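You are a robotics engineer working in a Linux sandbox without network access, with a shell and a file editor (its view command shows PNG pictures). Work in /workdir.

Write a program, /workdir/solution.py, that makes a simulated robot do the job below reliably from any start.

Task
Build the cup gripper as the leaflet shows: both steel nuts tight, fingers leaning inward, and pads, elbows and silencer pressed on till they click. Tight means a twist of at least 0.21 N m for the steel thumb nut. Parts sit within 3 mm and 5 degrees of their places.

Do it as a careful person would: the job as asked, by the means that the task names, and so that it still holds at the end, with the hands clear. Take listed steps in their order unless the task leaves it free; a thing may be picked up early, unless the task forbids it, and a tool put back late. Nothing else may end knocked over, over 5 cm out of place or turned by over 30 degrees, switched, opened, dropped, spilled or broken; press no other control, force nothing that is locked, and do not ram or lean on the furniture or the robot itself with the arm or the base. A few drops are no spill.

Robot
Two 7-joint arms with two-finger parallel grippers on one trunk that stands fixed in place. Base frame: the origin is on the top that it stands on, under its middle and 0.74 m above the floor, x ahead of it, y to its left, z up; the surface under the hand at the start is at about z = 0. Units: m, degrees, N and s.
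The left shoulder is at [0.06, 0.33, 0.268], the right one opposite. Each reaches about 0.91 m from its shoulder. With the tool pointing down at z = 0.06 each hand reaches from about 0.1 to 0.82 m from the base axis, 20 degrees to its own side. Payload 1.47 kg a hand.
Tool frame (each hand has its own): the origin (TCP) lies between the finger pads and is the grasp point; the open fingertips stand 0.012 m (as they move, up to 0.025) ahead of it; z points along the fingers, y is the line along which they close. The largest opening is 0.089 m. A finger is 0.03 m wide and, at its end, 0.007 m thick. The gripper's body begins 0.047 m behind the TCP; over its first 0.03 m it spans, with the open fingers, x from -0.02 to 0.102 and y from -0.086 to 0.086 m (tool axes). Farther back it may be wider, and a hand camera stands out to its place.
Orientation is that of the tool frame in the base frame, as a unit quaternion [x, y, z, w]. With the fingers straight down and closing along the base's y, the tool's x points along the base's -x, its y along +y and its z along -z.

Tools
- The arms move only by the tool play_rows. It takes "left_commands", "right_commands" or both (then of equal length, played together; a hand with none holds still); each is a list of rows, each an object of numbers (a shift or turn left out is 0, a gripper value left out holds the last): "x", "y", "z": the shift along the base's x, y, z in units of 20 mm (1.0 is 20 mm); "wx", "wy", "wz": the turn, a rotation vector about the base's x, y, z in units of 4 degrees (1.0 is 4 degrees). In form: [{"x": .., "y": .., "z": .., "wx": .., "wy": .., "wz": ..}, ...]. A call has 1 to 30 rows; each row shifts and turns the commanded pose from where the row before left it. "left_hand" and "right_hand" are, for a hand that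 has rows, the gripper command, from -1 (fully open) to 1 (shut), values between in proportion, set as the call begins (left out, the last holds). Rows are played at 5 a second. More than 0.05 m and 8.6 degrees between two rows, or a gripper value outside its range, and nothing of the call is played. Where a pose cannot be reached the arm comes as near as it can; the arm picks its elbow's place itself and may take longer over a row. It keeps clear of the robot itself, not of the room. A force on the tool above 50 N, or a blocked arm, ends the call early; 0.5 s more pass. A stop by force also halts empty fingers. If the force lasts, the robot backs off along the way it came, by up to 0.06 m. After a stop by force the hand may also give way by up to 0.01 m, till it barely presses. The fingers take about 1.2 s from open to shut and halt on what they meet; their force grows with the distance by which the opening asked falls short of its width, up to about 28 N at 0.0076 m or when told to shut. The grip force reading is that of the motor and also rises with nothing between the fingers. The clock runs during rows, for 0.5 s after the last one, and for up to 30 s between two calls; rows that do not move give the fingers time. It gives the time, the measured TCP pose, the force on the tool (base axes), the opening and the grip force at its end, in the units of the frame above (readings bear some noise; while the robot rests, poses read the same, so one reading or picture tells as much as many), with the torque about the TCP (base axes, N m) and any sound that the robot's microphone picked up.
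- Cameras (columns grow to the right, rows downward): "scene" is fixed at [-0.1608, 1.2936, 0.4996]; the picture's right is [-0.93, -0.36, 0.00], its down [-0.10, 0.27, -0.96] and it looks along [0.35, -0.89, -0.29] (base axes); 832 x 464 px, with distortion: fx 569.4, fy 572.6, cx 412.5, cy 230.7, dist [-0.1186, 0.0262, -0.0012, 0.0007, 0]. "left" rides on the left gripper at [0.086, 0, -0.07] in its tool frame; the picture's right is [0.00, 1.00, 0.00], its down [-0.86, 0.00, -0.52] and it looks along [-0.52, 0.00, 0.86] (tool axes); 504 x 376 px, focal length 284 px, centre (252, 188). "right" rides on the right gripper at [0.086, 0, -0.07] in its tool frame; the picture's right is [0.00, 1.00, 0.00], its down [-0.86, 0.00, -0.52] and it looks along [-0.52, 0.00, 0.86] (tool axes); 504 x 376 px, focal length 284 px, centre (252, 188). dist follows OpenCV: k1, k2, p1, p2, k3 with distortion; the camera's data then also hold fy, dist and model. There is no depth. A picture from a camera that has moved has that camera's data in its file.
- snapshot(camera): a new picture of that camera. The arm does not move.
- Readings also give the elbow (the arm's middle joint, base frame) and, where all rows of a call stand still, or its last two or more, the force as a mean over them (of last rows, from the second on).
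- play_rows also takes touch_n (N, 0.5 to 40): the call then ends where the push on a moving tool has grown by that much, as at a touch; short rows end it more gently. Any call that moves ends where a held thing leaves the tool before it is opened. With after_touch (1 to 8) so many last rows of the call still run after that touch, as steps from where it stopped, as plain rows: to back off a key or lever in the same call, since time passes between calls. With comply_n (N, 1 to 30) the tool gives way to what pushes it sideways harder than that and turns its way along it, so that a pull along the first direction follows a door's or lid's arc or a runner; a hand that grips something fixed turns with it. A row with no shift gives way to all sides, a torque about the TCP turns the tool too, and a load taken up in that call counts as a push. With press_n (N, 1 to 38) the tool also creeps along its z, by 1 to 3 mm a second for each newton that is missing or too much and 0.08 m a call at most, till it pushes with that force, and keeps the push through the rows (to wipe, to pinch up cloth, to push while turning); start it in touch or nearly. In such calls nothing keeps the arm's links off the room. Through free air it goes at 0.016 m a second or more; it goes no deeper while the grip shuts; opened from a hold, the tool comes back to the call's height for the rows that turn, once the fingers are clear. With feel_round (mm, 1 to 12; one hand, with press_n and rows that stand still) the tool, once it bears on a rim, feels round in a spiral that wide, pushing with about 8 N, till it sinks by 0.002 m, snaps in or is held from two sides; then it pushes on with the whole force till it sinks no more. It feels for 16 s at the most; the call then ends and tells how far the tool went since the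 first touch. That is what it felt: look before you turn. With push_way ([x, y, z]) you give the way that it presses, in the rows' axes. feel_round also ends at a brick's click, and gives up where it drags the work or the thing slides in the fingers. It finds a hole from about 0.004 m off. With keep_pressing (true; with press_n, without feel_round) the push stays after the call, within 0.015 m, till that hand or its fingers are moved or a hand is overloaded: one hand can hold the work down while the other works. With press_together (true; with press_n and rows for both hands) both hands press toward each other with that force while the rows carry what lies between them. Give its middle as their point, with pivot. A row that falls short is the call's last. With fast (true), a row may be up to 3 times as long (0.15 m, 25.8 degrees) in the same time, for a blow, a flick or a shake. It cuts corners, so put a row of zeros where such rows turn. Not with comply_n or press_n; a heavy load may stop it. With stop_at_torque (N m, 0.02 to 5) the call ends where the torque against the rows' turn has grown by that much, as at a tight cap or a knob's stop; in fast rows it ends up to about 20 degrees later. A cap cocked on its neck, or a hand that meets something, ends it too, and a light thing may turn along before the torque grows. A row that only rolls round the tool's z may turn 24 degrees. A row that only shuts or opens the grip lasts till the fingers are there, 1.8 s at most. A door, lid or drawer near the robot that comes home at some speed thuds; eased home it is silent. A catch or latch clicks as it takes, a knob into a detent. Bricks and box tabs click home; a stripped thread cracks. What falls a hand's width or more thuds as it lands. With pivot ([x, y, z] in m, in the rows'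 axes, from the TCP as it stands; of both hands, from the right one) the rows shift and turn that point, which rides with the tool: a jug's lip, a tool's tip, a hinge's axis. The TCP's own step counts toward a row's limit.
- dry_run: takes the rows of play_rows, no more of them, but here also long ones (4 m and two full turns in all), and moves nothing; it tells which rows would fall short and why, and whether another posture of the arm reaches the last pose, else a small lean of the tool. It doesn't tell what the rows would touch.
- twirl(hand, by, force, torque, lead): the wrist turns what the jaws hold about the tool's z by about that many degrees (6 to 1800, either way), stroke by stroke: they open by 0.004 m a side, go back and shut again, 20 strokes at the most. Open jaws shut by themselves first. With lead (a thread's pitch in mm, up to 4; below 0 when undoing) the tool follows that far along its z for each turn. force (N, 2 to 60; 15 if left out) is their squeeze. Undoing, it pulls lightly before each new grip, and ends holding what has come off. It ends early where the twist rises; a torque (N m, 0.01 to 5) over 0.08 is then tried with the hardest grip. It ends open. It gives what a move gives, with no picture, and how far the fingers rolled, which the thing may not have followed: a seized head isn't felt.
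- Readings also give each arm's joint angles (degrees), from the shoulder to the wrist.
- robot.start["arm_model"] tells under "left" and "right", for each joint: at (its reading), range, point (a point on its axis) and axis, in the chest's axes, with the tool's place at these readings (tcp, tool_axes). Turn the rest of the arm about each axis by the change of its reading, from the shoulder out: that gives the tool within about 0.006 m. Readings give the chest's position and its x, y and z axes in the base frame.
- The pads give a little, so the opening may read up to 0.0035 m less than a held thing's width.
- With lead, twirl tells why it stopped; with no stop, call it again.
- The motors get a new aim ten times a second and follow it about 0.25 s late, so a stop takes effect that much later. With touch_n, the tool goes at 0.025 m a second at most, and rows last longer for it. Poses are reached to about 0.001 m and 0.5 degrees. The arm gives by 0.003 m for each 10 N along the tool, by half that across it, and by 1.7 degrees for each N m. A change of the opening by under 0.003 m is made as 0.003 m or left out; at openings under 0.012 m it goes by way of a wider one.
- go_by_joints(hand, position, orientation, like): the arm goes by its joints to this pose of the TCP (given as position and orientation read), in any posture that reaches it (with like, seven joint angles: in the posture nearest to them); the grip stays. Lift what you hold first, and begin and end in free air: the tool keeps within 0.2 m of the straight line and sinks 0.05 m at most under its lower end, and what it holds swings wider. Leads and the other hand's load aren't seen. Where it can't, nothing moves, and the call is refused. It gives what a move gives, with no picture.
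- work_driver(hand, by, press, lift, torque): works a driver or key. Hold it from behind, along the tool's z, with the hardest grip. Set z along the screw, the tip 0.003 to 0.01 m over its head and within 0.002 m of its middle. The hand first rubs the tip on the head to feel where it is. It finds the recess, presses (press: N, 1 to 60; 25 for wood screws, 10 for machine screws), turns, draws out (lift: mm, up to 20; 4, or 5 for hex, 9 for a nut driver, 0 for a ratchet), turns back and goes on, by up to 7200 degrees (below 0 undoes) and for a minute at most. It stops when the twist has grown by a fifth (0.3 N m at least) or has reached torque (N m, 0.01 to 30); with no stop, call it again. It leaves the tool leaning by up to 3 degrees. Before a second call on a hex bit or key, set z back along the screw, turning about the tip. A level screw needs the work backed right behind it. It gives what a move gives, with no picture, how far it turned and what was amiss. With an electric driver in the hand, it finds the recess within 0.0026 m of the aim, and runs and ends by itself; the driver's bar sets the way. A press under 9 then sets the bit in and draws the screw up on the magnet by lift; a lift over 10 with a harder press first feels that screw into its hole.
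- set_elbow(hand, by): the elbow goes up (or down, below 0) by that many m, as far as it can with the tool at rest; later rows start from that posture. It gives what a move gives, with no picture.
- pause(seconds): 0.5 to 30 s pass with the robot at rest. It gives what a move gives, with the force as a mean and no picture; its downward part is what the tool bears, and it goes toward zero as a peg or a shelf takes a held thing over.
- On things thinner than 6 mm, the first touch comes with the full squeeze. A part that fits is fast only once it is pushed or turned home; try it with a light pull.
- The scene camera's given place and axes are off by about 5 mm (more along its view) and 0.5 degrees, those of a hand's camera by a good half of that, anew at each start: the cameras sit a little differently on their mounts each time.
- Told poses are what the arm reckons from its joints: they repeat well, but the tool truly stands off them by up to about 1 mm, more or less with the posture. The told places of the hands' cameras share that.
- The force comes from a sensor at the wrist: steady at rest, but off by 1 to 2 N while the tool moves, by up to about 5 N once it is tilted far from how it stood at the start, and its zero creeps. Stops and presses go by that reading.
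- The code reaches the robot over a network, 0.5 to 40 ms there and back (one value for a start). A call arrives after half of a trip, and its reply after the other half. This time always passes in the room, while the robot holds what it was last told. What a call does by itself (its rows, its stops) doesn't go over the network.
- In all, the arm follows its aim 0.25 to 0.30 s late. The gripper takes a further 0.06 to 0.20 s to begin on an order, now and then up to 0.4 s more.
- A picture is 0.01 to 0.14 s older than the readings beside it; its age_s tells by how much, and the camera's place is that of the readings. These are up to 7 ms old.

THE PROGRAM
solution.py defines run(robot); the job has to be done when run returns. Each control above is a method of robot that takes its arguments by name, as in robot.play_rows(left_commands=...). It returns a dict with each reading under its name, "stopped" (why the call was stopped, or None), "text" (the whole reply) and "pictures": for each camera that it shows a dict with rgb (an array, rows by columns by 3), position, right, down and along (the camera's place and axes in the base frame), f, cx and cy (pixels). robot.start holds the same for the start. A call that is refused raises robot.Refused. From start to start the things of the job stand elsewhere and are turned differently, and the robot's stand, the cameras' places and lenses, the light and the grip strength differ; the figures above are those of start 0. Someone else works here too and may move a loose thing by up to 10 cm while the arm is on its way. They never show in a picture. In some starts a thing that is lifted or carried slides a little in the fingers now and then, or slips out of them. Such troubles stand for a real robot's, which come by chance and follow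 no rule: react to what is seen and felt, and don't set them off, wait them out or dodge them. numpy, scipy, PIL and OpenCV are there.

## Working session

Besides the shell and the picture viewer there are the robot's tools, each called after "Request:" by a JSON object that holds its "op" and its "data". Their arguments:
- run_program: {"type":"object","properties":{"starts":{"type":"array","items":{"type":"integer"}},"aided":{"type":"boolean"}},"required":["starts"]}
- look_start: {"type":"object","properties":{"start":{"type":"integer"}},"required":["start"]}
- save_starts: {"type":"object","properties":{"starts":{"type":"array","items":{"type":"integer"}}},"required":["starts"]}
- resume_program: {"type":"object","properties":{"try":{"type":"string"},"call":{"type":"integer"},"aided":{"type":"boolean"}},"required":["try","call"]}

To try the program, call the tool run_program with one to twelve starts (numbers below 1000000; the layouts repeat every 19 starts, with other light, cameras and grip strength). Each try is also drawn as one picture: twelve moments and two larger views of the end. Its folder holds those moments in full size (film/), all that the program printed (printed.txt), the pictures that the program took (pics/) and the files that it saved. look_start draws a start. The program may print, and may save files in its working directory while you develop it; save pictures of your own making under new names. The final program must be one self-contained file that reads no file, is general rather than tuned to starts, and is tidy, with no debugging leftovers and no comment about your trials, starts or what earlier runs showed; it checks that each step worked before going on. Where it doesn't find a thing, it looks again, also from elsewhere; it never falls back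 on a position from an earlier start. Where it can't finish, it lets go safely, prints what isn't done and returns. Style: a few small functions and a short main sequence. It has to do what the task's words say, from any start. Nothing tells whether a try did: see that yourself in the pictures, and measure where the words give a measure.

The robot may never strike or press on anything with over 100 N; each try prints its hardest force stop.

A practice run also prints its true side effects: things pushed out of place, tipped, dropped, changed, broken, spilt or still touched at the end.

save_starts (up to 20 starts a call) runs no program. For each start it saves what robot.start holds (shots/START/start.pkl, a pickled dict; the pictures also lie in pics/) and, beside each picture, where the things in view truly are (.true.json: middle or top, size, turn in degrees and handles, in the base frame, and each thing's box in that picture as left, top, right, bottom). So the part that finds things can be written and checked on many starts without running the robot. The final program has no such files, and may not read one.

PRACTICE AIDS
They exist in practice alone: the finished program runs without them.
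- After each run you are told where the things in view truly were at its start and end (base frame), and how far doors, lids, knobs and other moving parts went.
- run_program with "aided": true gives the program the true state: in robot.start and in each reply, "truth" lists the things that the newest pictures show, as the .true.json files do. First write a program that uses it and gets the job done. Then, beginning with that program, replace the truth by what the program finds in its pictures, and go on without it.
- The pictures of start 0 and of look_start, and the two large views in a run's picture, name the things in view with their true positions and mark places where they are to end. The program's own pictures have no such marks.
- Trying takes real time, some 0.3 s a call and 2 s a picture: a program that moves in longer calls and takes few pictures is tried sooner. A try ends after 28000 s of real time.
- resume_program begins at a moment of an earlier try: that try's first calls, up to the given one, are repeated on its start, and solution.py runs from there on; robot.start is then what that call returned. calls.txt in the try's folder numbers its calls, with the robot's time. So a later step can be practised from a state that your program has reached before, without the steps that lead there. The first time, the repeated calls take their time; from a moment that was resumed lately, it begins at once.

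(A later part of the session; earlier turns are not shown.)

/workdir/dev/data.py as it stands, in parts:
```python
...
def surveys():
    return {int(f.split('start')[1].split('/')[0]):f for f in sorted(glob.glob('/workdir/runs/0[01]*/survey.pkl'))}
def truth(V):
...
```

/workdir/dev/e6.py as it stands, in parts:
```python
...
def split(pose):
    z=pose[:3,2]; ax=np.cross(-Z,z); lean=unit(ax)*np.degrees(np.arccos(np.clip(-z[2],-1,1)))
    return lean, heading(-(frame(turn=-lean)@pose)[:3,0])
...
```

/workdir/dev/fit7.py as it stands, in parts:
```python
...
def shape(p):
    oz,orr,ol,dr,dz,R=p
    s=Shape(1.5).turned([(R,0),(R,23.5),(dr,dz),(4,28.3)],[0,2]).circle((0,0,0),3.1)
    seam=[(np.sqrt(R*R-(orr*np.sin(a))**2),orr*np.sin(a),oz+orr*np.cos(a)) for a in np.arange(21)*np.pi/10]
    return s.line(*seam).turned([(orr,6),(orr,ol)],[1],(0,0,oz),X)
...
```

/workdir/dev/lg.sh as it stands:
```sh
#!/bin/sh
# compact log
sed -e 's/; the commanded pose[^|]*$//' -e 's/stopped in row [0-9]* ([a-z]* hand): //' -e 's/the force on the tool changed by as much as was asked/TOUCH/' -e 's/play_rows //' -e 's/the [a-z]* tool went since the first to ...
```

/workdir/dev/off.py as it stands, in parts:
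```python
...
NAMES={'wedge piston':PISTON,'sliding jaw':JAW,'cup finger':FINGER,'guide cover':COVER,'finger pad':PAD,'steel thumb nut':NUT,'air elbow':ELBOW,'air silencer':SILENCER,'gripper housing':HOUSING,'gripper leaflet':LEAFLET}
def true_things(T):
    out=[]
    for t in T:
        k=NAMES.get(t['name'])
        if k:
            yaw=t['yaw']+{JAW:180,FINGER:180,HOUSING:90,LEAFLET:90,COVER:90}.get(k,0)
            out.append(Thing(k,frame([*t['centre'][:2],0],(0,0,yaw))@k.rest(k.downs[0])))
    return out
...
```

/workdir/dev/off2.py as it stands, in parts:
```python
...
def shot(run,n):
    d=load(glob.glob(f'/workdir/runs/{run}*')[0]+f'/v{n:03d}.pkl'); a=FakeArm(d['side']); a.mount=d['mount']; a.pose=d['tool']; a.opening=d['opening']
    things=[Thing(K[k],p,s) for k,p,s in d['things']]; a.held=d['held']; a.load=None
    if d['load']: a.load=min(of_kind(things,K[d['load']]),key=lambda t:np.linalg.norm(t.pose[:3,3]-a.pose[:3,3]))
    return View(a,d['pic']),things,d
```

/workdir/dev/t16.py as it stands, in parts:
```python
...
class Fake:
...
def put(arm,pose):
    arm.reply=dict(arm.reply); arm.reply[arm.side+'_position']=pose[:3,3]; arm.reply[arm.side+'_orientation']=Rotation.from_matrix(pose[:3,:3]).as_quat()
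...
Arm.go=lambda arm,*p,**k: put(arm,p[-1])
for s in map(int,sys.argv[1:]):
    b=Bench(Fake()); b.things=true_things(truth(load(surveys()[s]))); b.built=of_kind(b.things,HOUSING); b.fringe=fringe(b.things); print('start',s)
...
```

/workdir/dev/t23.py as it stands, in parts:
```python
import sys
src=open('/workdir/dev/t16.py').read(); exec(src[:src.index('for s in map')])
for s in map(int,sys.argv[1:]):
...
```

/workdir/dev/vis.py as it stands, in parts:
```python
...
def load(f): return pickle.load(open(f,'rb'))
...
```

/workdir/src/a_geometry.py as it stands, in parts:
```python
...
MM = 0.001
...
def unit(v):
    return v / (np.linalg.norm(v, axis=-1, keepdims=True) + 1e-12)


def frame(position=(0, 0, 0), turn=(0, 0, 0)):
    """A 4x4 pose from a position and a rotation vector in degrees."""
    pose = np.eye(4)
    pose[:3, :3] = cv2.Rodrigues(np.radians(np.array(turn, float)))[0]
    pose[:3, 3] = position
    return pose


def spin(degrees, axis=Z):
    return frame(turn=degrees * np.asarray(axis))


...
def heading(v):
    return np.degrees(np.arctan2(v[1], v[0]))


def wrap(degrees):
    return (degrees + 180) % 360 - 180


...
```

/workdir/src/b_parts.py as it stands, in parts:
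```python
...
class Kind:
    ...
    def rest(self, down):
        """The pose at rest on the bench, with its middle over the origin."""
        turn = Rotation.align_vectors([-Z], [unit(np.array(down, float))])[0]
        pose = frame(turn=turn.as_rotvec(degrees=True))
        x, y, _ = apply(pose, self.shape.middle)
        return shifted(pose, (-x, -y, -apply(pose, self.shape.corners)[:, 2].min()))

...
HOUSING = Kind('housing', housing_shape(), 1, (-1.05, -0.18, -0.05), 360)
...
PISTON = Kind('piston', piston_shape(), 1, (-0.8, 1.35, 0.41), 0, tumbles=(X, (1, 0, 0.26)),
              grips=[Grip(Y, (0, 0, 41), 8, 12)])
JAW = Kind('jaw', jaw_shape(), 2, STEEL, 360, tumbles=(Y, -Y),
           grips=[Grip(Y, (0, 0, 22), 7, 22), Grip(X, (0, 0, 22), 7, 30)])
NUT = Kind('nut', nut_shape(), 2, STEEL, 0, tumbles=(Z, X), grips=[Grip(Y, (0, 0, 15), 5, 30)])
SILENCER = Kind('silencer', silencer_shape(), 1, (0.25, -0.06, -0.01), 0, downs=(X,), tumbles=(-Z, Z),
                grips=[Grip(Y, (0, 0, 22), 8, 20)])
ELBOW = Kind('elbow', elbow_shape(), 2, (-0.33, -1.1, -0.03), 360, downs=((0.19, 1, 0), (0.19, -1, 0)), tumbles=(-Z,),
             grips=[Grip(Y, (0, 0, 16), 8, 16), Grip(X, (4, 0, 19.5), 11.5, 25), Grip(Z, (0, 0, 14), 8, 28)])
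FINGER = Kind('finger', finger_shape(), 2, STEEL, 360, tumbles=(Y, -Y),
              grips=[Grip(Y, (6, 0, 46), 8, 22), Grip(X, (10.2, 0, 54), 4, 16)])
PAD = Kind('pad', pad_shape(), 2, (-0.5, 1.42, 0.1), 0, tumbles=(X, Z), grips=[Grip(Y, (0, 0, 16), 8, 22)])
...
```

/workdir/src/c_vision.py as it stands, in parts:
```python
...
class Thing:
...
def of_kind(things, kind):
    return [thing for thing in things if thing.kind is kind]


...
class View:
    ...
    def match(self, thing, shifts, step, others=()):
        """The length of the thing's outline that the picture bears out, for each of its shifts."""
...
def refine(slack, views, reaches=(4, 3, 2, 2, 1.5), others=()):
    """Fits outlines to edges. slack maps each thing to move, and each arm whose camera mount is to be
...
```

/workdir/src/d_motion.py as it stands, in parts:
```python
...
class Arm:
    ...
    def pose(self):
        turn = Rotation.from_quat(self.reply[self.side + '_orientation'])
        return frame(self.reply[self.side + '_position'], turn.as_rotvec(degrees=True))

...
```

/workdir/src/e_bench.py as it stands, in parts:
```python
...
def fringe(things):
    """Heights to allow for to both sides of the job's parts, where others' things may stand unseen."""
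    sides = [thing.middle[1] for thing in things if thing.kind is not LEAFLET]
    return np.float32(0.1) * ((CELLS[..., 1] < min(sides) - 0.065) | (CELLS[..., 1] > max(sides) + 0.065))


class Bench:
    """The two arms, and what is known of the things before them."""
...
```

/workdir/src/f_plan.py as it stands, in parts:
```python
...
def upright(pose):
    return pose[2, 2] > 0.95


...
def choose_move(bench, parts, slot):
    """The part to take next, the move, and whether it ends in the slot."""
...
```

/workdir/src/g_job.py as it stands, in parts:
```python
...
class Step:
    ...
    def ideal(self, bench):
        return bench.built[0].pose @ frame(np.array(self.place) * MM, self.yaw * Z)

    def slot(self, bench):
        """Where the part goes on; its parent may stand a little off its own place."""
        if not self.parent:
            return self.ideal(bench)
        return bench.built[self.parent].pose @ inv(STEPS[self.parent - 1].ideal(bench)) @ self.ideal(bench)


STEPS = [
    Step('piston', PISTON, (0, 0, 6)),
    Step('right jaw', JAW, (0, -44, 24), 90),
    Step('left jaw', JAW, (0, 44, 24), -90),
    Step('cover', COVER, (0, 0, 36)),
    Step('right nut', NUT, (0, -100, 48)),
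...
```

```bash
cd /workdir; ls runs/022_start2 2>/dev/null | head -5; dev/lg.sh 022 0 250 | awk '/===== right elbow/,/===== right finger/' | grep -v "housing 0"; dev/lg.sh 022 30 400 | awk '/===== left nut/,0' | head -20
```

```text
log.txt
pics
printed.txt
solution.py
v001.pkl
[ 874.2 c315] ===== right elbow
[ 890.2 c320] move elbow [482.3 407.8 7.1] left stage [407.5 307.2 7.8] up=False w25 pitch 20 skew 0 cost 12.2 pick [425.2 11.2 30. 124.8 16.4 11.4] place [358. -6.9 30. -72.3 -19.1 -6.1] 4s 2 dry
[ 898.7 c324] v47 confirm elbow True 0.53 [ 0.6 -0. -0.1] [ 0. 0. -0.6]
[ 909.2 c331] picked True opening 24.4 [ 2 15 -6 125 -17 55 142] elbow
[ 931.3 c340] {'touch_n': 2} pos [415.4 287.5 29.9] F [0.5, 0.3, 1.0] open 0.0244 | TOUCH
[ 931.3 c340] release [ 0.1 -0. -0.1] [ 2 4 0 152 47 27 -120] elbow
[ 935.1 c345] move elbow [414. 294. 7.1] left stage [408. 372. 0.] up=True w25 pitch 55 skew 0 cost 5.8 pick [361. -8.4 28.1 109.1 52. 18. ] place [348.6 3.5 31. -82.8 34.7 4.4] 4s 2 dry
[ 953.2 c350] v48 confirm elbow True 0.57 [-0.2 -0.1 -0. ] [ 0. -0. 0.3]
[ 963.5 c357] picked True opening 24.4 [ 20 25 12 122 -41 83 159] elbow
[ 980.0 c365] {'touch_n': 2} pos [407.7 351.9 31.6] F [0.2, 0.0, 1.3] open 0.0244 | TOUCH
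[ 980.0 c365] release [-0.2 0. 0.5] [ -6 13 19 141 -47 53 -29] elbow
[ 983.7 c370] move elbow [404. 372. 14.2] left FINAL w16 pitch 0 skew 0 cost 3.1 pick [350.5 6.9 33. -6.9 0. 0. ] place [275.4 -44.5 49.6 44.4 0.4 -0.4] 0s 2 dry
[1001.4 c378] v50 confirm elbow True 0.51 [-0.4 -0.2 0.2] [0. 0. 1.]
[1011.7 c385] picked True opening 15.9 [ -6 -7 -1 153 0 34 -6] elbow
[1016.9 c387] v51 load 0.37 [-0. 0. 0.1] [ 0. -0. -0.]
[1016.9 c387] seat [257. 137.3 16.2] parent 0.77
[1024.3 c392] {'touch_n': 4} pos [257.1 137.2 50. ] F [0.6, 0.6, 1.6] open 0.0159 | TOUCH
[1024.3 c392] is_on True [-0.1 -0.3 0.9]
[1025.8 c393] {'press_n': 9} pos [257.4 137.1 49.9] F [-2.0, 2.9, 10.1] open 0.0159 | 
[1027.3 c394] {'press_n': 12} pos [257.5 137.2 49.8] F [-2.4, 2.1, 12.1] open 0.0155 | 
[1028.9 c395] {'press_n': 15} pos [257.5 137.1 49.7] F [-0.9, 3.8, 14.4] open 0.0155 | 
[1030.4 c396] {'press_n': 17} pos [257.5 137.2 49.7] F [-2.0, 2.7, 16.5] open 0.0155 | 
[1031.9 c397] {'press_n': 19} pos [257.1 137.7 48.6] F [-2.5, 3.9, 18.9] open 0.0155 | heard: snap
[1031.9 c397] release [-0.1 0.1 -0.5] [ 17 -17 32 168 20 28 31] elbow
[1036.0 c401] done True right elbow 0.50 [ 0. 0.1 -0.5] yaw 4.3
[1036.0 c401] ===== left elbow
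[1048.4 c406] move elbow [193.7 233.5 7. ] right stage [ 159.8 -110.2 7.8] up=False w28 pitch 0 skew 0 cost 13.8 pick [579.8 76.3 26.3 -78.1 0. 0. ] place [ 254.2 64.2 26.4 -113.5 0. 0. ] 2s 2 dry
[1062.3 c411] v53 confirm elbow True 0.58 [ 0.3 -0.1 -0. ] [-0. 0. 0.4]
[1072.4 c418] picked True opening 27.8 [ 65 32 13 101 -9 48 84] elbow
[1088.2 c426] {'touch_n': 2} pos [ 170.7 -101. 26.4] F [0.3, 0.1, 0.3] open 0.0278 | TOUCH
[1088.2 c426] release [ 0.2 0.1 -0.3] [ 54 -14 12 172 9 21 107] elbow
[1107.6 c434] move elbow [168. -98. 7.1] left stage [260. -32. 0.] up=True w25 pitch 55 skew 0 cost 5.7 pick [434.1 -73.8 28.1 -65.4 -50. -22.9] place [431.7 -62.4 31. -16.8 10.1 33.5] 3s 2 dry
[1121.5 c439] v54 confirm elbow True 0.62 [ 2. 0.7 -0. ] [0. 0. 0.7]
[1131.7 c446] picked True opening 24.4 [ 70 16 -19 137 78 62 -149] elbow
[1145.7 c453] {'touch_n': 2} pos [259.9 -51.9 32.1] F [0.4, 0.0, 1.2] open 0.0244 | TOUCH
[1145.7 c453] release [0.2 0.4 0.9] [ 97 42 -37 101 14 78 -25] elbow
[1161.2 c461] move elbow [256. -32. 14.2] right FINAL w16 pitch 0 skew 0 cost 3.1 pick [358.9 56.1 33. -56.1 0. 0. ] place [596.9 70.8 49. -70.8 -0.5 -0.1] 0s 2 dry
[1180.7 c469] v56 confirm elbow True 0.60 [-0.7 -0.4 0. ] [0. 0. 0.9]
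[1191.1 c476] picked True opening 15.9 [ 51 -5 5 151 1 34 55] elbow
[1195.5 c478] v57 load 0.52 [-0. 0. -0.2] [ 0. -0. -0.]
[1195.5 c478] seat [256.8 233.5 16. ] parent 0.61
[1202.7 c483] {'touch_n': 4} pos [257.1 233.5 49.6] F [0.1, 0.0, 0.7] open 0.0159 | TOUCH
[1202.7 c483] is_on True [ 0.5 -0. 1.3]
[1204.2 c484] {'press_n': 9} pos [257.1 233.6 49.4] F [-1.7, -5.4, 9.4] open 0.0159 | 
[1205.8 c485] {'press_n': 12} pos [257.1 233.5 49.4] F [-1.2, -3.7, 11.3] open 0.0159 | 
[1207.3 c486] {'press_n': 15} pos [257.1 233.6 49.3] F [-1.8, -5.8, 14.6] open 0.0159 | 
[1208.8 c487] {'press_n': 17} pos [257.1 233.5 49.2] F [-1.5, -5.2, 16.9] open 0.0159 | 
[1210.3 c488] {'press_n': 19} pos [257. 233. 47.6] F [-1.7, -5.8, 17.9] open 0.0159 | heard: snap
[1210.3 c488] release [ 0.4 -0.3 -0.7] [63 37 10 97 -9 47 76] elbow
[1214.4 c492] done True left elbow 0.55 [-0.2 -0.2 -0.3] yaw -0.3
[1214.4 c492] ===== right finger
[ 607.7 c243] ===== left nut
[ 619.9 c248] move nut [ 347.3 -225. 10.2] right FINAL w30 pitch 0 skew 0 cost 0.0 pick [305.9 20.1 34.7 -5.6 0. 0. ] place [506.5 67.1 82.3 -7.5 -0.1 0. ] 0s 2 dry
[ 629.9 c252] v38 confirm nut True 0.37 [-0.2 0.1 -0.2] [-0. -0. -0.]
[ 640.2 c259] picked True opening 28.7 [ 28 -16 -8 161 -4 35 8] elbow
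[ 643.1 c260] {} pos [351. -33.2 103.4] F [0.6, 1.2, 0.7] open 0.0 | the held thing left the tool
[ 643.1 c260] TROUBLE in engage the held thing left the tool
[ 749.8 c312] v56 housing 0.55 [-0. -1.1 0.1] [0.1 0.1 0.3] z -0.2
[ 749.8 c312] survey hous(238,35 0.55) leaf(570,-18 0.83) pad(295,-215 0.64) pad(238,-120 0.53) elbo(239,233 0.45) elbo(447,310 0.51) fing(99,79 0.58) sile(315,227 0.42) fing(253,-261 0.59) nut(363,-126 0.53)
[ 749.8 c312] TROUBLE in choose_move no arm can carry the nut
[ 850.1 c358] v74 housing 0.53 [0.1 0. 0.5] [-0.1 -0. -0.1] z 0.3
[ 850.1 c358] survey hous(238,35 0.53) leaf(570,-18 0.83) pad(295,-216 0.58) pad(238,-120 0.58) elbo(239,233 0.47) elbo(447,310 0.50) fing(99,78 0.58) sile(315,227 0.44) fing(253,-262 0.60) nut(363,-127 0.51)
[ 850.1 c358] TROUBLE in choose_move no arm can carry the nut
[ 952.0 c404] v92 housing 0.54 [-0.2 0.2 0. ] [ 0. -0.1 0. ] z 0.3
[ 952.0 c404] survey hous(237,36 0.54) leaf(570,-18 0.83) pad(295,-215 0.49) pad(237,-120 0.64) elbo(239,233 0.56) elbo(447,310 0.46) fing(100,79 0.59) sile(315,227 0.46) fing(253,-262 0.63) nut(363,-126 0.51)
[ 952.0 c404] TROUBLE in choose_move no arm can carry the nut
[1053.7 c450] v110 housing 0.56 [-0.2 -0.4 -0.5] [0. 0.1 0. ] z -0.1
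[1053.7 c450] survey hous(237,35 0.56) leaf(570,-18 0.83) pad(295,-216 0.65) pad(238,-120 0.55) elbo(239,233 0.48) elbo(447,310 0.49) fing(99,78 0.60) sile(315,227 0.46) fing(253,-262 0.58) nut(363,-127 0.52)
[1053.7 c450] TROUBLE in choose_move no arm can carry the nut
[1154.1 c496] v128 housing 0.53 [0.2 0.3 0.2] [-0. 0. -0.] z 0.0
[1154.1 c496] survey hous(237,36 0.53) leaf(570,-18 0.83) pad(295,-216 0.59) pad(237,-120 0.56) elbo(239,233 0.45) elbo(447,310 0.46) fing(99,79 0.59) sile(315,227 0.42) fing(253,-262 0.55) nut(363,-126 0.56)
```

```bash
cd /workdir && tail -5 runs/022_start2/log.txt | cut -c1-300; cat runs/022_start2/printed.txt | tail -5; python - <<'E'
import pickle,numpy as np
np.set_printoptions(precision=3,suppress=True,linewidth=200)
d=pickle.load(open('runs/022_start30/v056.pkl','rb'))
for n,p,s in d['things']:
    if n=='nut': print(p,s)
for n in range(39,57):
    d=pickle.load(open(f'runs/022_start30/v{n:03d}.pkl','rb'))
    t=[t for t in d['truth'] if 'nut' in t['name']]
    if t: print(n,t); break
E
cat dev/crop2.py dev/off2.py
```

```text
[   0.0 c0] ===== piston
[[-0.494 -0.869 -0.     0.256]
 [ 0.869 -0.494  0.001 -0.064]
 [-0.001 -0.     1.     0.048]
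 [ 0.     0.     0.     1.   ]] 0.5971766437757885
39 [{'name': 'steel thumb nut', 'centre': [0.363, -0.127, 0.011], 'size': [0.03, 0.03, 0.021], 'yaw': -45.0, 'tilt': 180, 'foot_top_z': [0.0, 0.021]}, {'name': 'steel thumb nut', 'centre': [0.256, -0.065, 0.058], 'size': [0.03, 0.03, 0.021], 'yaw': 0.0, 'tilt': 0, 'foot_top_z': [0.048, 0.069]}]
import sys,cv2,numpy as np,glob,pickle
exec(open('/workdir/dev/off2.py').read())
from vis import grid
# usage: crop2.py kind RUN:n ...   zoomed crops round the nearest thing of that kind, with outlines
ims=[]
for a in sys.argv[2:]:
    run,n=a.split(':'); v,things,d=shot(run,int(n))
    t=min(of_kind(things,K[sys.argv[1]]),key=lambda t:np.linalg.norm(t.middle-v.tool[:3,3]))
    c=v.project(t.middle); h=int(v.scale(t.middle)*t.kind.shape.radius*1.5); k=360/(2*h)
    M=np.array([[k,0,180-k*c[0]],[0,k,180-k*c[1]]])
    im=cv2.warpAffine(d['pic']['rgb'][:,:,::-1],M,(360,360),flags=cv2.INTER_CUBIC); im=(255*(im/255)**0.7).astype('uint8')
    for p in v.outline(t,things)[1]: cv2.circle(im,tuple(int(q) for q in (M@[*p,1])*16),16,(0,0,255),-1,cv2.LINE_AA,4)
    cv2.putText(im,a,(5,20),0,0.5,(255,0,0),1); ims.append(im)
cv2.imwrite('/workdir/m1.png',grid(ims,4))
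import sys,glob,pickle,time; sys.path.insert(0,'/workdir/dev')
exec(open('/workdir/dev/off.py').read().replace('[a-c]_','[a-z]_'))
K={k.name:k for k in NAMES.values()}
def shot(run,n):
    d=load(glob.glob(f'/workdir/runs/{run}*')[0]+f'/v{n:03d}.pkl'); a=FakeArm(d['side']); a.mount=d['mount']; a.pose=d['tool']; a.opening=d['opening']
    things=[Thing(K[k],p,s) for k,p,s in d['things']]; a.held=d['held']; a.load=None
    if d['load']: a.load=min(of_kind(things,K[d['load']]),key=lambda t:np.linalg.norm(t.pose[:3,3]-a.pose[:3,3]))
    return View(a,d['pic']),things,d
```

```bash
cd /workdir && python - <<'E'
import pickle,numpy as np
np.set_printoptions(precision=1,suppress=True,linewidth=200)
for n in range(47,59):
    d=pickle.load(open(f'runs/022_start0/v{n:03d}.pkl','rb'))
    T=[(np.array(t['centre'])*1000,round(t['yaw'],1)) for t in d['truth'] if 'elbow' in t['name']]
    E=[(p[:3,3]*1000,round(np.degrees(np.arctan2(p[1,0],p[0,0])),1)) for nm,p,s in d['things'] if nm=='elbow']
    print(n,d['load'],'true',T,'\n      est',E, 'toolyaw',round(np.degrees(np.arctan2(d['tool'][1,0],d['tool'][0,0])),1))
E
```

```text
47 None true [(array([194., 233.,   7.]), 171.0), (array([483., 407.,   7.]), -142.0)] 
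      est [(array([495.8, 400.7,   7.8]), np.float64(-134.6)), (array([197.1, 219.2,   7.7]), np.float64(178.2))] toolyaw 136.0
48 None true [(array([194., 233.,   7.]), 171.0), (array([414., 293.,   7.]), 2.0)] 
      est [(array([407.3, 307. ,   7.8]), np.float64(11.1)), (array([197.1, 219.2,   7.7]), np.float64(178.2))] toolyaw 100.5
49 None true [(array([194., 233.,   7.]), 171.0), (array([404., 371.,  14.]), -89.0)] 
      est [(array([408., 372.,   0.]), np.float64(180.0)), (array([197.1, 219.2,   7.7]), np.float64(178.2))] toolyaw 165.1
50 None true [(array([194., 233.,   7.]), 171.0), (array([404., 371.,  14.]), -89.0)] 
      est [(array([407.6, 371.8,   0.2]), np.float64(-179.0)), (array([197.1, 219.2,   7.7]), np.float64(178.2))] toolyaw 0.1
51 elbow true [(array([194., 233.,   7.]), 171.0), (array([253., 136.,  66.]), -82.0)] 
      est [(array([256.7, 136.6,  52.1]), np.float64(-179.9)), (array([197.1, 219.2,   7.7]), np.float64(178.2))] toolyaw 0.1
52 None true [(array([194., 233.,   7.]), 171.0), (array([253., 137.,  30.]), -81.0)] 
      est [(array([256.8, 137.3,  15.6]), np.float64(-175.8)), (array([197.1, 219.2,   7.7]), np.float64(178.2))] toolyaw -0.0
53 None true [(array([194., 233.,   7.]), 171.0), (array([253., 137.,  30.]), -81.0)] 
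      est [(array([256.8, 137.3,  15.6]), np.float64(-175.8)), (array([197.4, 219.1,   7.7]), np.float64(178.6))] toolyaw -1.6
54 None true [(array([169., -98.,   7.]), 123.0), (array([253., 137.,  30.]), -81.0)] 
      est [(array([256.8, 137.3,  15.6]), np.float64(-175.8)), (array([ 161.9, -109.5,    7.8]), np.float64(131.5))] toolyaw -139.3
55 None true [(array([255., -32.,  14.]), -89.0), (array([253., 137.,  30.]), -81.0)] 
      est [(array([256.8, 137.3,  15.6]), np.float64(-175.8)), (array([260., -32.,   0.]), np.float64(180.0))] toolyaw -180.0
56 None true [(array([255., -32.,  14.]), -89.0), (array([253., 137.,  30.]), -81.0)] 
      est [(array([256.8, 137.3,  15.6]), np.float64(-175.8)), (array([259.3, -32.4,   0. ]), np.float64(-179.1))] toolyaw -0.0
57 elbow true [(array([253., 234.,  66.]), -90.0), (array([253., 137.,  30.]), -81.0)] 
      est [(array([256.6, 137.1,  15.5]), np.float64(-175.8)), (array([257.3, 234. ,  51.8]), np.float64(179.9))] toolyaw -0.1
58 None true [(array([253., 233.,  30.]), -90.0), (array([253., 137.,  30.]), -81.0)] 
      est [(array([256.8, 137.1,  15.9]), np.float64(-175.8)), (array([256.8, 233.2,  16. ]), np.float64(179.5))] toolyaw -0.1
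```

```bash
cd /workdir && export OMP_NUM_THREADS=1 OPENBLAS_NUM_THREADS=1 && cat > dev/t24.py <<'E'
import sys
src=open('/workdir/dev/t16.py').read(); exec(src[:src.index('for s in map')])
K={k.name:k for k in NAMES.values()}
# every kind in every fallen attitude, on the bench of run 022_30
d=load('/workdir/runs/022_start30/v060.pkl')
for kind in [K[n] for n in sys.argv[1:]]:
  for down in kind.tumbles+kind.downs*(kind in (ELBOW,SILENCER)):
   for yaw in (0,100):
    b=Bench(Fake()); b.things=[Thing(K[k],p,s) for k,p,s in d['things']]; b.built=[b.things[i] for i in d['built']]; b.fringe=fringe(true_things(truth(load(surveys()[30]))))
    for a in b.arms: put(a,a.home)
    step=[s for s in STEPS if s.kind is kind][-1]
    n=STEPS.index(step)
    b.things=[t for t in b.things if t not in b.built[n+1:] and not (t.kind is NUT and t not in b.built)]; b.built=b.built[:n+1]
    for st in STEPS[len(b.built)-1:n]: t=Thing(st.kind,st.ideal(b)); b.built.append(t); b.things.append(t)
    part=Thing(kind,frame((0.363,-0.127,0),yaw*Z)@kind.rest(down)); b.things.append(part); print(kind.name,down,yaw,end=': ')
    for k in range(5):
        t=time.time()
        try: part,mv,final=choose_move(b,[part],step.slot(b))
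        except Trouble as e: print('  !!',e,end=''); break
        print('F' if final else 'U' if upright(mv.target) else 'L',f'w{mv.hold.width} p{mv.hold.pitch} s{mv.hold.skew} c{mv.cost:.1f} {time.time()-t:.0f}s',end='; ')
        part.pose=mv.target; part.stops+=(mv.target,)
        if final: break
    print()
E
(python dev/t24.py nut piston pad > /tmp/a.txt 2>&1 & python dev/t24.py jaw finger silencer > /tmp/b.txt 2>&1; wait); cat /tmp/a.txt /tmp/b.txt
```

```text
nut [0. 0. 1.] 0:   !! no arm can carry the nut
nut [0. 0. 1.] 100:   !! no arm can carry the nut
nut [1. 0. 0.] 0:   !! no arm can carry the nut
nut [1. 0. 0.] 100:   !! no arm can carry the nut
piston [1. 0. 0.] 0: L w12 p0 s0 c5.3 2s; U w12 p-20 s0 c0.9 2s; F w12 p0 s0 c0.0 0s; 
piston [1. 0. 0.] 100: U w12 p-20 s0 c0.9 2s; F w12 p0 s0 c0.0 0s; 
piston (1, 0, 0.26) 0: L w12 p0 s0 c5.6 2s; U w12 p-35 s0 c1.2 2s; F w12 p0 s0 c0.0 0s; 
piston (1, 0, 0.26) 100: U w12 p-35 s0 c1.2 3s; F w12 p0 s0 c0.0 0s; 
pad [1. 0. 0.] 0:   !! no arm can carry the pad
pad [1. 0. 0.] 100:   !! no arm can carry the pad
pad [0. 0. 1.] 0:   !! no arm can carry the pad
pad [0. 0. 1.] 100:   !! no arm can carry the pad
jaw [0. 1. 0.] 0: U w30 p-35 s0 c2.2 2s; F w22 p0 s0 c0.0 0s; 
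jaw [0. 1. 0.] 100: U w30 p55 s0 c4.3 2s; F w22 p0 s0 c0.0 0s; 
jaw [-0. -1. -0.] 0: U w30 p-35 s0 c3.6 2s; F w22 p0 s0 c0.0 0s; 
jaw [-0. -1. -0.] 100: L w30 p0 s0 c7.1 2s; U w30 p-35 s0 c2.0 2s; F w22 p0 s0 c0.0 0s; 
finger [0. 1. 0.] 0: U w16 p-20 s0 c1.9 2s; F w22 p0 s0 c0.0 0s; 
finger [0. 1. 0.] 100: U w16 p-20 s0 c2.7 2s; F w22 p0 s0 c0.0 0s; 
finger [-0. -1. -0.] 0: U w16 p-20 s0 c2.2 2s; F w22 p0 s0 c0.0 0s; 
finger [-0. -1. -0.] 100: U w16 p35 s0 c2.9 2s; F w22 p0 s0 c0.0 0s; 
silencer [-0. -0. -1.] 0: F w20 p0 s0 c3.0 0s; 
silencer [-0. -0. -1.] 100: F w20 p0 s0 c3.0 0s; 
silencer [0. 0. 1.] 0:   !! no arm can carry the silencer
silencer [0. 0. 1.] 100:   !! no arm can carry the silencer
silencer [1. 0. 0.] 0: L w20 p0 s0 c8.3 2s; U w20 p-35 s0 c4.0 2s; F w20 p0 s0 c3.0 0s; 
silencer [1. 0. 0.] 100: U w20 p-35 s0 c4.2 2s; F w20 p0 s0 c3.0 0s; 
```

```bash
cd /workdir && export OMP_NUM_THREADS=1 OPENBLAS_NUM_THREADS=1 && cat > dev/t25.py <<'E'
exec(open('/workdir/dev/off2.py').read())
from scipy.spatial import Delaunay
rng=np.random.default_rng(0)
for kind in (JAW,FINGER,PISTON,NUT,ELBOW,PAD,SILENCER):
    c=kind.shape.corners; P=rng.uniform(c.min(0),c.max(0),(200000,3)); inside=np.zeros(len(P),bool)
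    for pl in kind.shape.solids: inside|=((P@pl[:,:3].T+pl[:,3])<0).all(1)
    com=P[inside].mean(0); H=ConvexHull(c); print(kind.name,'com',com*1000,'vol',inside.mean()*np.prod(c.max(0)-c.min(0))*1e6)
    # basins of quasi-static toppling
    dirs=unit(rng.normal(size=(1500,3))); h=lambda d:((c-com)@d.T).max(0); res=[]
    d=dirs.copy()
    for st in np.geomspace(0.1,0.002,120):
        for _ in range(4):
            e=unit(d+st*rng.normal(size=d.shape)*0.5); ok=h(e)<h(d); d[ok]=e[ok]
    if not kind.sweep: d=np.c_[np.hypot(d[:,0],d[:,1]),0*d[:,0],d[:,2]]
    left=np.ones(len(d),bool)
    while left.any():
        i=np.argmin(np.where(left,h(d),9)); m=left&(d@d[i]>0.99); left&=~m
        if m.mean()>0.01: print('   ',d[i],f'share {m.mean():.2f} h {h(d[i][None])[0]*1000:.1f}')
E
python dev/t25.py; dev/lg.sh 022 23 300 | grep -A8 "TROUBLE in engage" | head -14;  dev/lg.sh 022 32 300 | grep -B3 -A6 "TROUBLE in" | head -20
```

```text
jaw com [ 1.02 -0.02 11.41] vol 30.880166625
    [-0.  0. -1.] share 0.25 h 11.4
    [-0.   -0.97  0.24] share 0.25 h 14.5
    [-0.    0.97  0.24] share 0.24 h 14.5
    [-0.   -1.    0.09] share 0.03 h 14.9
    [-0.   1.   0.1] share 0.04 h 14.9
    [-0.88  0.    0.48] share 0.08 h 24.8
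    [ 0.77 -0.    0.64] share 0.04 h 26.3
finger com [ 3.99 -0.02 26.14] vol 30.1931982165
    [-0. -1. -0.] share 0.22 h 10.9
    [-0.  1.  0.] share 0.22 h 10.9
    [ 1.   -0.   -0.06] share 0.18 h 12.6
    [-0.95 -0.    0.32] share 0.20 h 13.4
    [-0. -0. -1.] share 0.06 h 26.1
piston com [-0.02 -0.   13.51] vol 13.671994029972652
    [ 0. -0. -1.] share 0.16 h 13.5
    [0.96 0.   0.26] share 0.84 h 13.9
nut com [ 0.03 -0.02 11.89] vol 10.699493225378598
    [ 0. -0.  1.] share 0.24 h 8.6
    [ 0. -0. -1.] share 0.11 h 11.9
    [ 0.87 -0.   -0.5 ] share 0.26 h 14.7
    [ 1. -0. -0.] share 0.38 h 14.7
elbow com [ 1.36 -0.   14.29] vol 5.552505438472621
    [ 0.17 -0.99  0.  ] share 0.24 h 7.4
    [0.17 0.99 0.  ] share 0.22 h 7.4
    [ 0.03 -1.    0.  ] share 0.01 h 7.7
    [0.02 1.   0.  ] share 0.01 h 7.7
    [-0.12 -0.99 -0.  ] share 0.03 h 7.8
    [-0.14  0.99  0.  ] share 0.02 h 7.8
    [-0.44  0.9  -0.  ] share 0.04 h 8.3
    [-0.56 -0.83  0.  ] share 0.03 h 8.3
    [-0.83 -0.56  0.  ] share 0.03 h 8.7
    [-0.83  0.56  0.  ] share 0.04 h 8.7
    [-0.98 -0.2   0.  ] share 0.05 h 8.9
    [-0.98  0.2  -0.  ] share 0.04 h 8.9
    [ 0.85  0.24 -0.46] share 0.02 h 12.2
    [ 0.85 -0.23 -0.46] share 0.01 h 12.2
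    [ 0. -0.  1.] share 0.02 h 14.0
    [-0.  0. -1.] share 0.05 h 14.3
pad com [ 0.02 -0.02 12.23] vol 8.753702529582494
    [ 1. -0. -0.] share 0.76 h 10.8
    [ 0.  0. -1.] share 0.12 h 12.2
    [0. 0. 1.] share 0.12 h 12.3
silencer com [-0.    0.   17.21] vol 10.504943999978991
    [ 1.  0. -0.] share 0.90 h 10.0
    [ 0.  0. -1.] share 0.07 h 17.2
    [ 0. -0.  1.] share 0.03 h 18.8
[ 184.3 c101] ===== left jaw
[ 198.5 c108] move jaw [ 69.3 -198.9 20. ] right stage [ 542. -344. 0.] up=True w30 pitch -35 skew 0 cost 5.1 pick [138.5 86.4 43.5 -25.3 15. 31.6] place [482.4 -2.4 43.8 -87.6 35. 1.5] 1s 4 dry
[ 213.7 c113] v25 confirm jaw False 0.06 [16.7 -6.2 0.3] [-0. -0. 93.8]
[ 213.7 c113] TROUBLE in pick_up the jaw is not where it was
[ 320.2 c162] v43 housing 0.69 [-1.2 0.4 -0.5] [-0. 0. -0.1] z -0.1
[ 320.2 c162] survey hous(238,-15 0.69) cove(360,84 0.80) leaf(527,-32 0.80) leaf(557,690 0.77) pad(443,-288 0.46) pad(298,-314 0.48) elbo(250,206 0.53) elbo(76,52 0.48) nut(321,-228 0.42) nut(372,-345 0.48) sile(206,261 0.49) fing(310,-459 0.47) fing(86,-31 0.54) jaw(130,-243 0.56)
[ 320.2 c164] move jaw [ 130.3 -242.5 20.4] right stage [ 540. -348. 0.] up=True w30 pitch -35 skew 0 cost 5.3 pick [117.3 53.7 43.9 9.1 -5.5 34.6] place [480.6 -2.9 43.8 -87.1 35. 1.7] 1s 2 dry
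[ 343.9 c169] v44 confirm jaw True 0.45 [0.5 0.7 0.4] [0.1 0.1 0.1]
[ 354.1 c176] picked True opening 30.0 [ 41 -27 19 167 5 73 -10] elbow
[ 374.1 c184] {'touch_n': 2} pos [ 540.2 -354.2 44.1] F [-0.2, 0.1, -2.1] open 0.03 | TOUCH
```

```bash
cd /workdir && export OMP_NUM_THREADS=1 OPENBLAS_NUM_THREADS=1 && cat > dev/t26.py <<'E'
exec(open('/workdir/dev/off2.py').read())
import os
for f in sorted(glob.glob('/workdir/runs/0[12]*/v*.pkl')):
    run=f.split('/')[3]
    if int(run[:3])<int(sys.argv[1]): continue
    d=load(f)
    if d['load']!='elbow' or not d['truth']: continue
    n=int(f[-7:-4]); v,things,d=shot(run,n); a=v.arm; part=a.load
    T=min([t for t in d['truth'] if 'elbow' in t['name']],key=lambda t:np.linalg.norm(np.array(t['centre'])-a.pose[:3,3]))
    p0=part.pose=a.pose@d['held_after']; out=[]
    sc=[]
    for yaw in np.arange(-15,16,2.):
        part.pose=p0@spin(yaw); sc.append((v.match(part,np.zeros((1,3)),MM,things)[0],yaw))
    y=max(sc)[1]; part.pose=p0@spin(y)
    refine({part:(0.3,0.3,1,0.1,0.1,10)},[v],(3,2,1.5,1.5),things)
    print(run,n,'side' if a.held[0,0]>0 else 'behind','true',wrap(T['yaw']+90),'assumed',round(wrap(heading(p0[:3,0])-180),1),'match',round(wrap(heading(p0[:3,0])-180+y),1),'fit',round(wrap(heading(part.pose[:3,0])-180),1),f'{part.score:.2f}')
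E
python dev/t26.py 17; python - <<'E'
exec(open('/workdir/dev/off2.py').read())
print([(s,tuple((of_kind(true_things(truth(load(surveys()[s]))),HOUSING)[0].pose[:2,3]*1000).round().astype(int).tolist())) for s in surveys()])
E
```

```text
017_start34 84 behind true -2.0 assumed -0.0 match -3.0 fit -2.1 0.70
017_start34 90 behind true 1.0 assumed 0.5 match 1.5 fit 1.1 0.68
018_start0 64 behind true -2.0 assumed -0.3 match -3.3 fit -2.4 0.59
018_start22 86 behind true -1.0 assumed 0.5 match -0.5 fit -0.3 0.38
018_start22 110 behind true -9.0 assumed 0.3 match -12.7 fit -8.9 0.44
018_start29 65 behind true -6.0 assumed -0.1 match -5.1 fit -5.8 0.67
018_start29 66 behind true -6.0 assumed -0.1 match -9.1 fit -6.3 0.16
018_start29 71 behind true 0.0 assumed -0.2 match -1.2 fit 0.1 0.67
018_start29 72 behind true 0.0 assumed -0.2 match 0.8 fit -0.4 0.62
018_start35 126 behind true -5.0 assumed -0.2 match -3.2 fit -5.4 0.60
018_start35 131 behind true -4.0 assumed 0.3 match -2.7 fit -4.0 0.61
021_start0 47 behind true -1.0 assumed -0.6 match -1.6 fit -0.8 0.51
021_start0 53 behind true -1.0 assumed -0.2 match -1.2 fit -0.2 0.52
021_start29 46 behind true 0.0 assumed 0.1 match -0.9 fit -0.3 0.58
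021_start29 52 behind true -1.0 assumed -0.1 match -1.1 fit -1.3 0.32
021_start35 71 behind true -6.0 assumed 0.7 match -4.3 fit -5.9 0.53
021_start35 72 behind true -7.0 assumed 0.2 match 3.2 fit 3.4 0.17
021_start35 78 behind true -1.0 assumed 0.0 match -1.0 fit -0.9 0.52
022_start0 51 behind true 8.0 assumed 0.1 match 9.1 fit 7.3 0.54
022_start0 57 behind true 0.0 assumed -0.1 match 0.9 fit 0.5 0.52
022_start23 68 behind true 0.0 assumed -0.3 match 0.7 fit -0.4 0.63
022_start23 73 behind true 1.0 assumed 0.2 match -0.8 fit 0.6 0.51
022_start32 68 behind true 1.0 assumed 0.2 match -0.8 fit 0.4 0.64
022_start32 75 behind true 0.0 assumed -0.1 match -1.1 fit -0.5 0.60
022_start35 50 behind true 1.0 assumed 0.5 match 1.5 fit 0.2 0.51
022_start35 56 behind true 2.0 assumed 0.2 match 1.2 fit 1.3 0.55
022_start35 57 behind true 2.0 assumed 0.2 match 1.2 fit 1.6 0.62
[(0, (307, 185)), (2, (307, -315)), (20, (307, 135)), (22, (257, 35)), (23, (307, 185)), (24, (307, 85)), (25, (257, 85)), (26, (307, -115)), (27, (257, 135)), (28, (257, 35)), (29, (257, -15)), (30, (257, 35)), (31, (307, -15)), (32, (257, -15)), (33, (307, -115)), (34, (307, 35)), (35, (257, 35)), (36, (307, -15)), (37, (307, 35))]
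```

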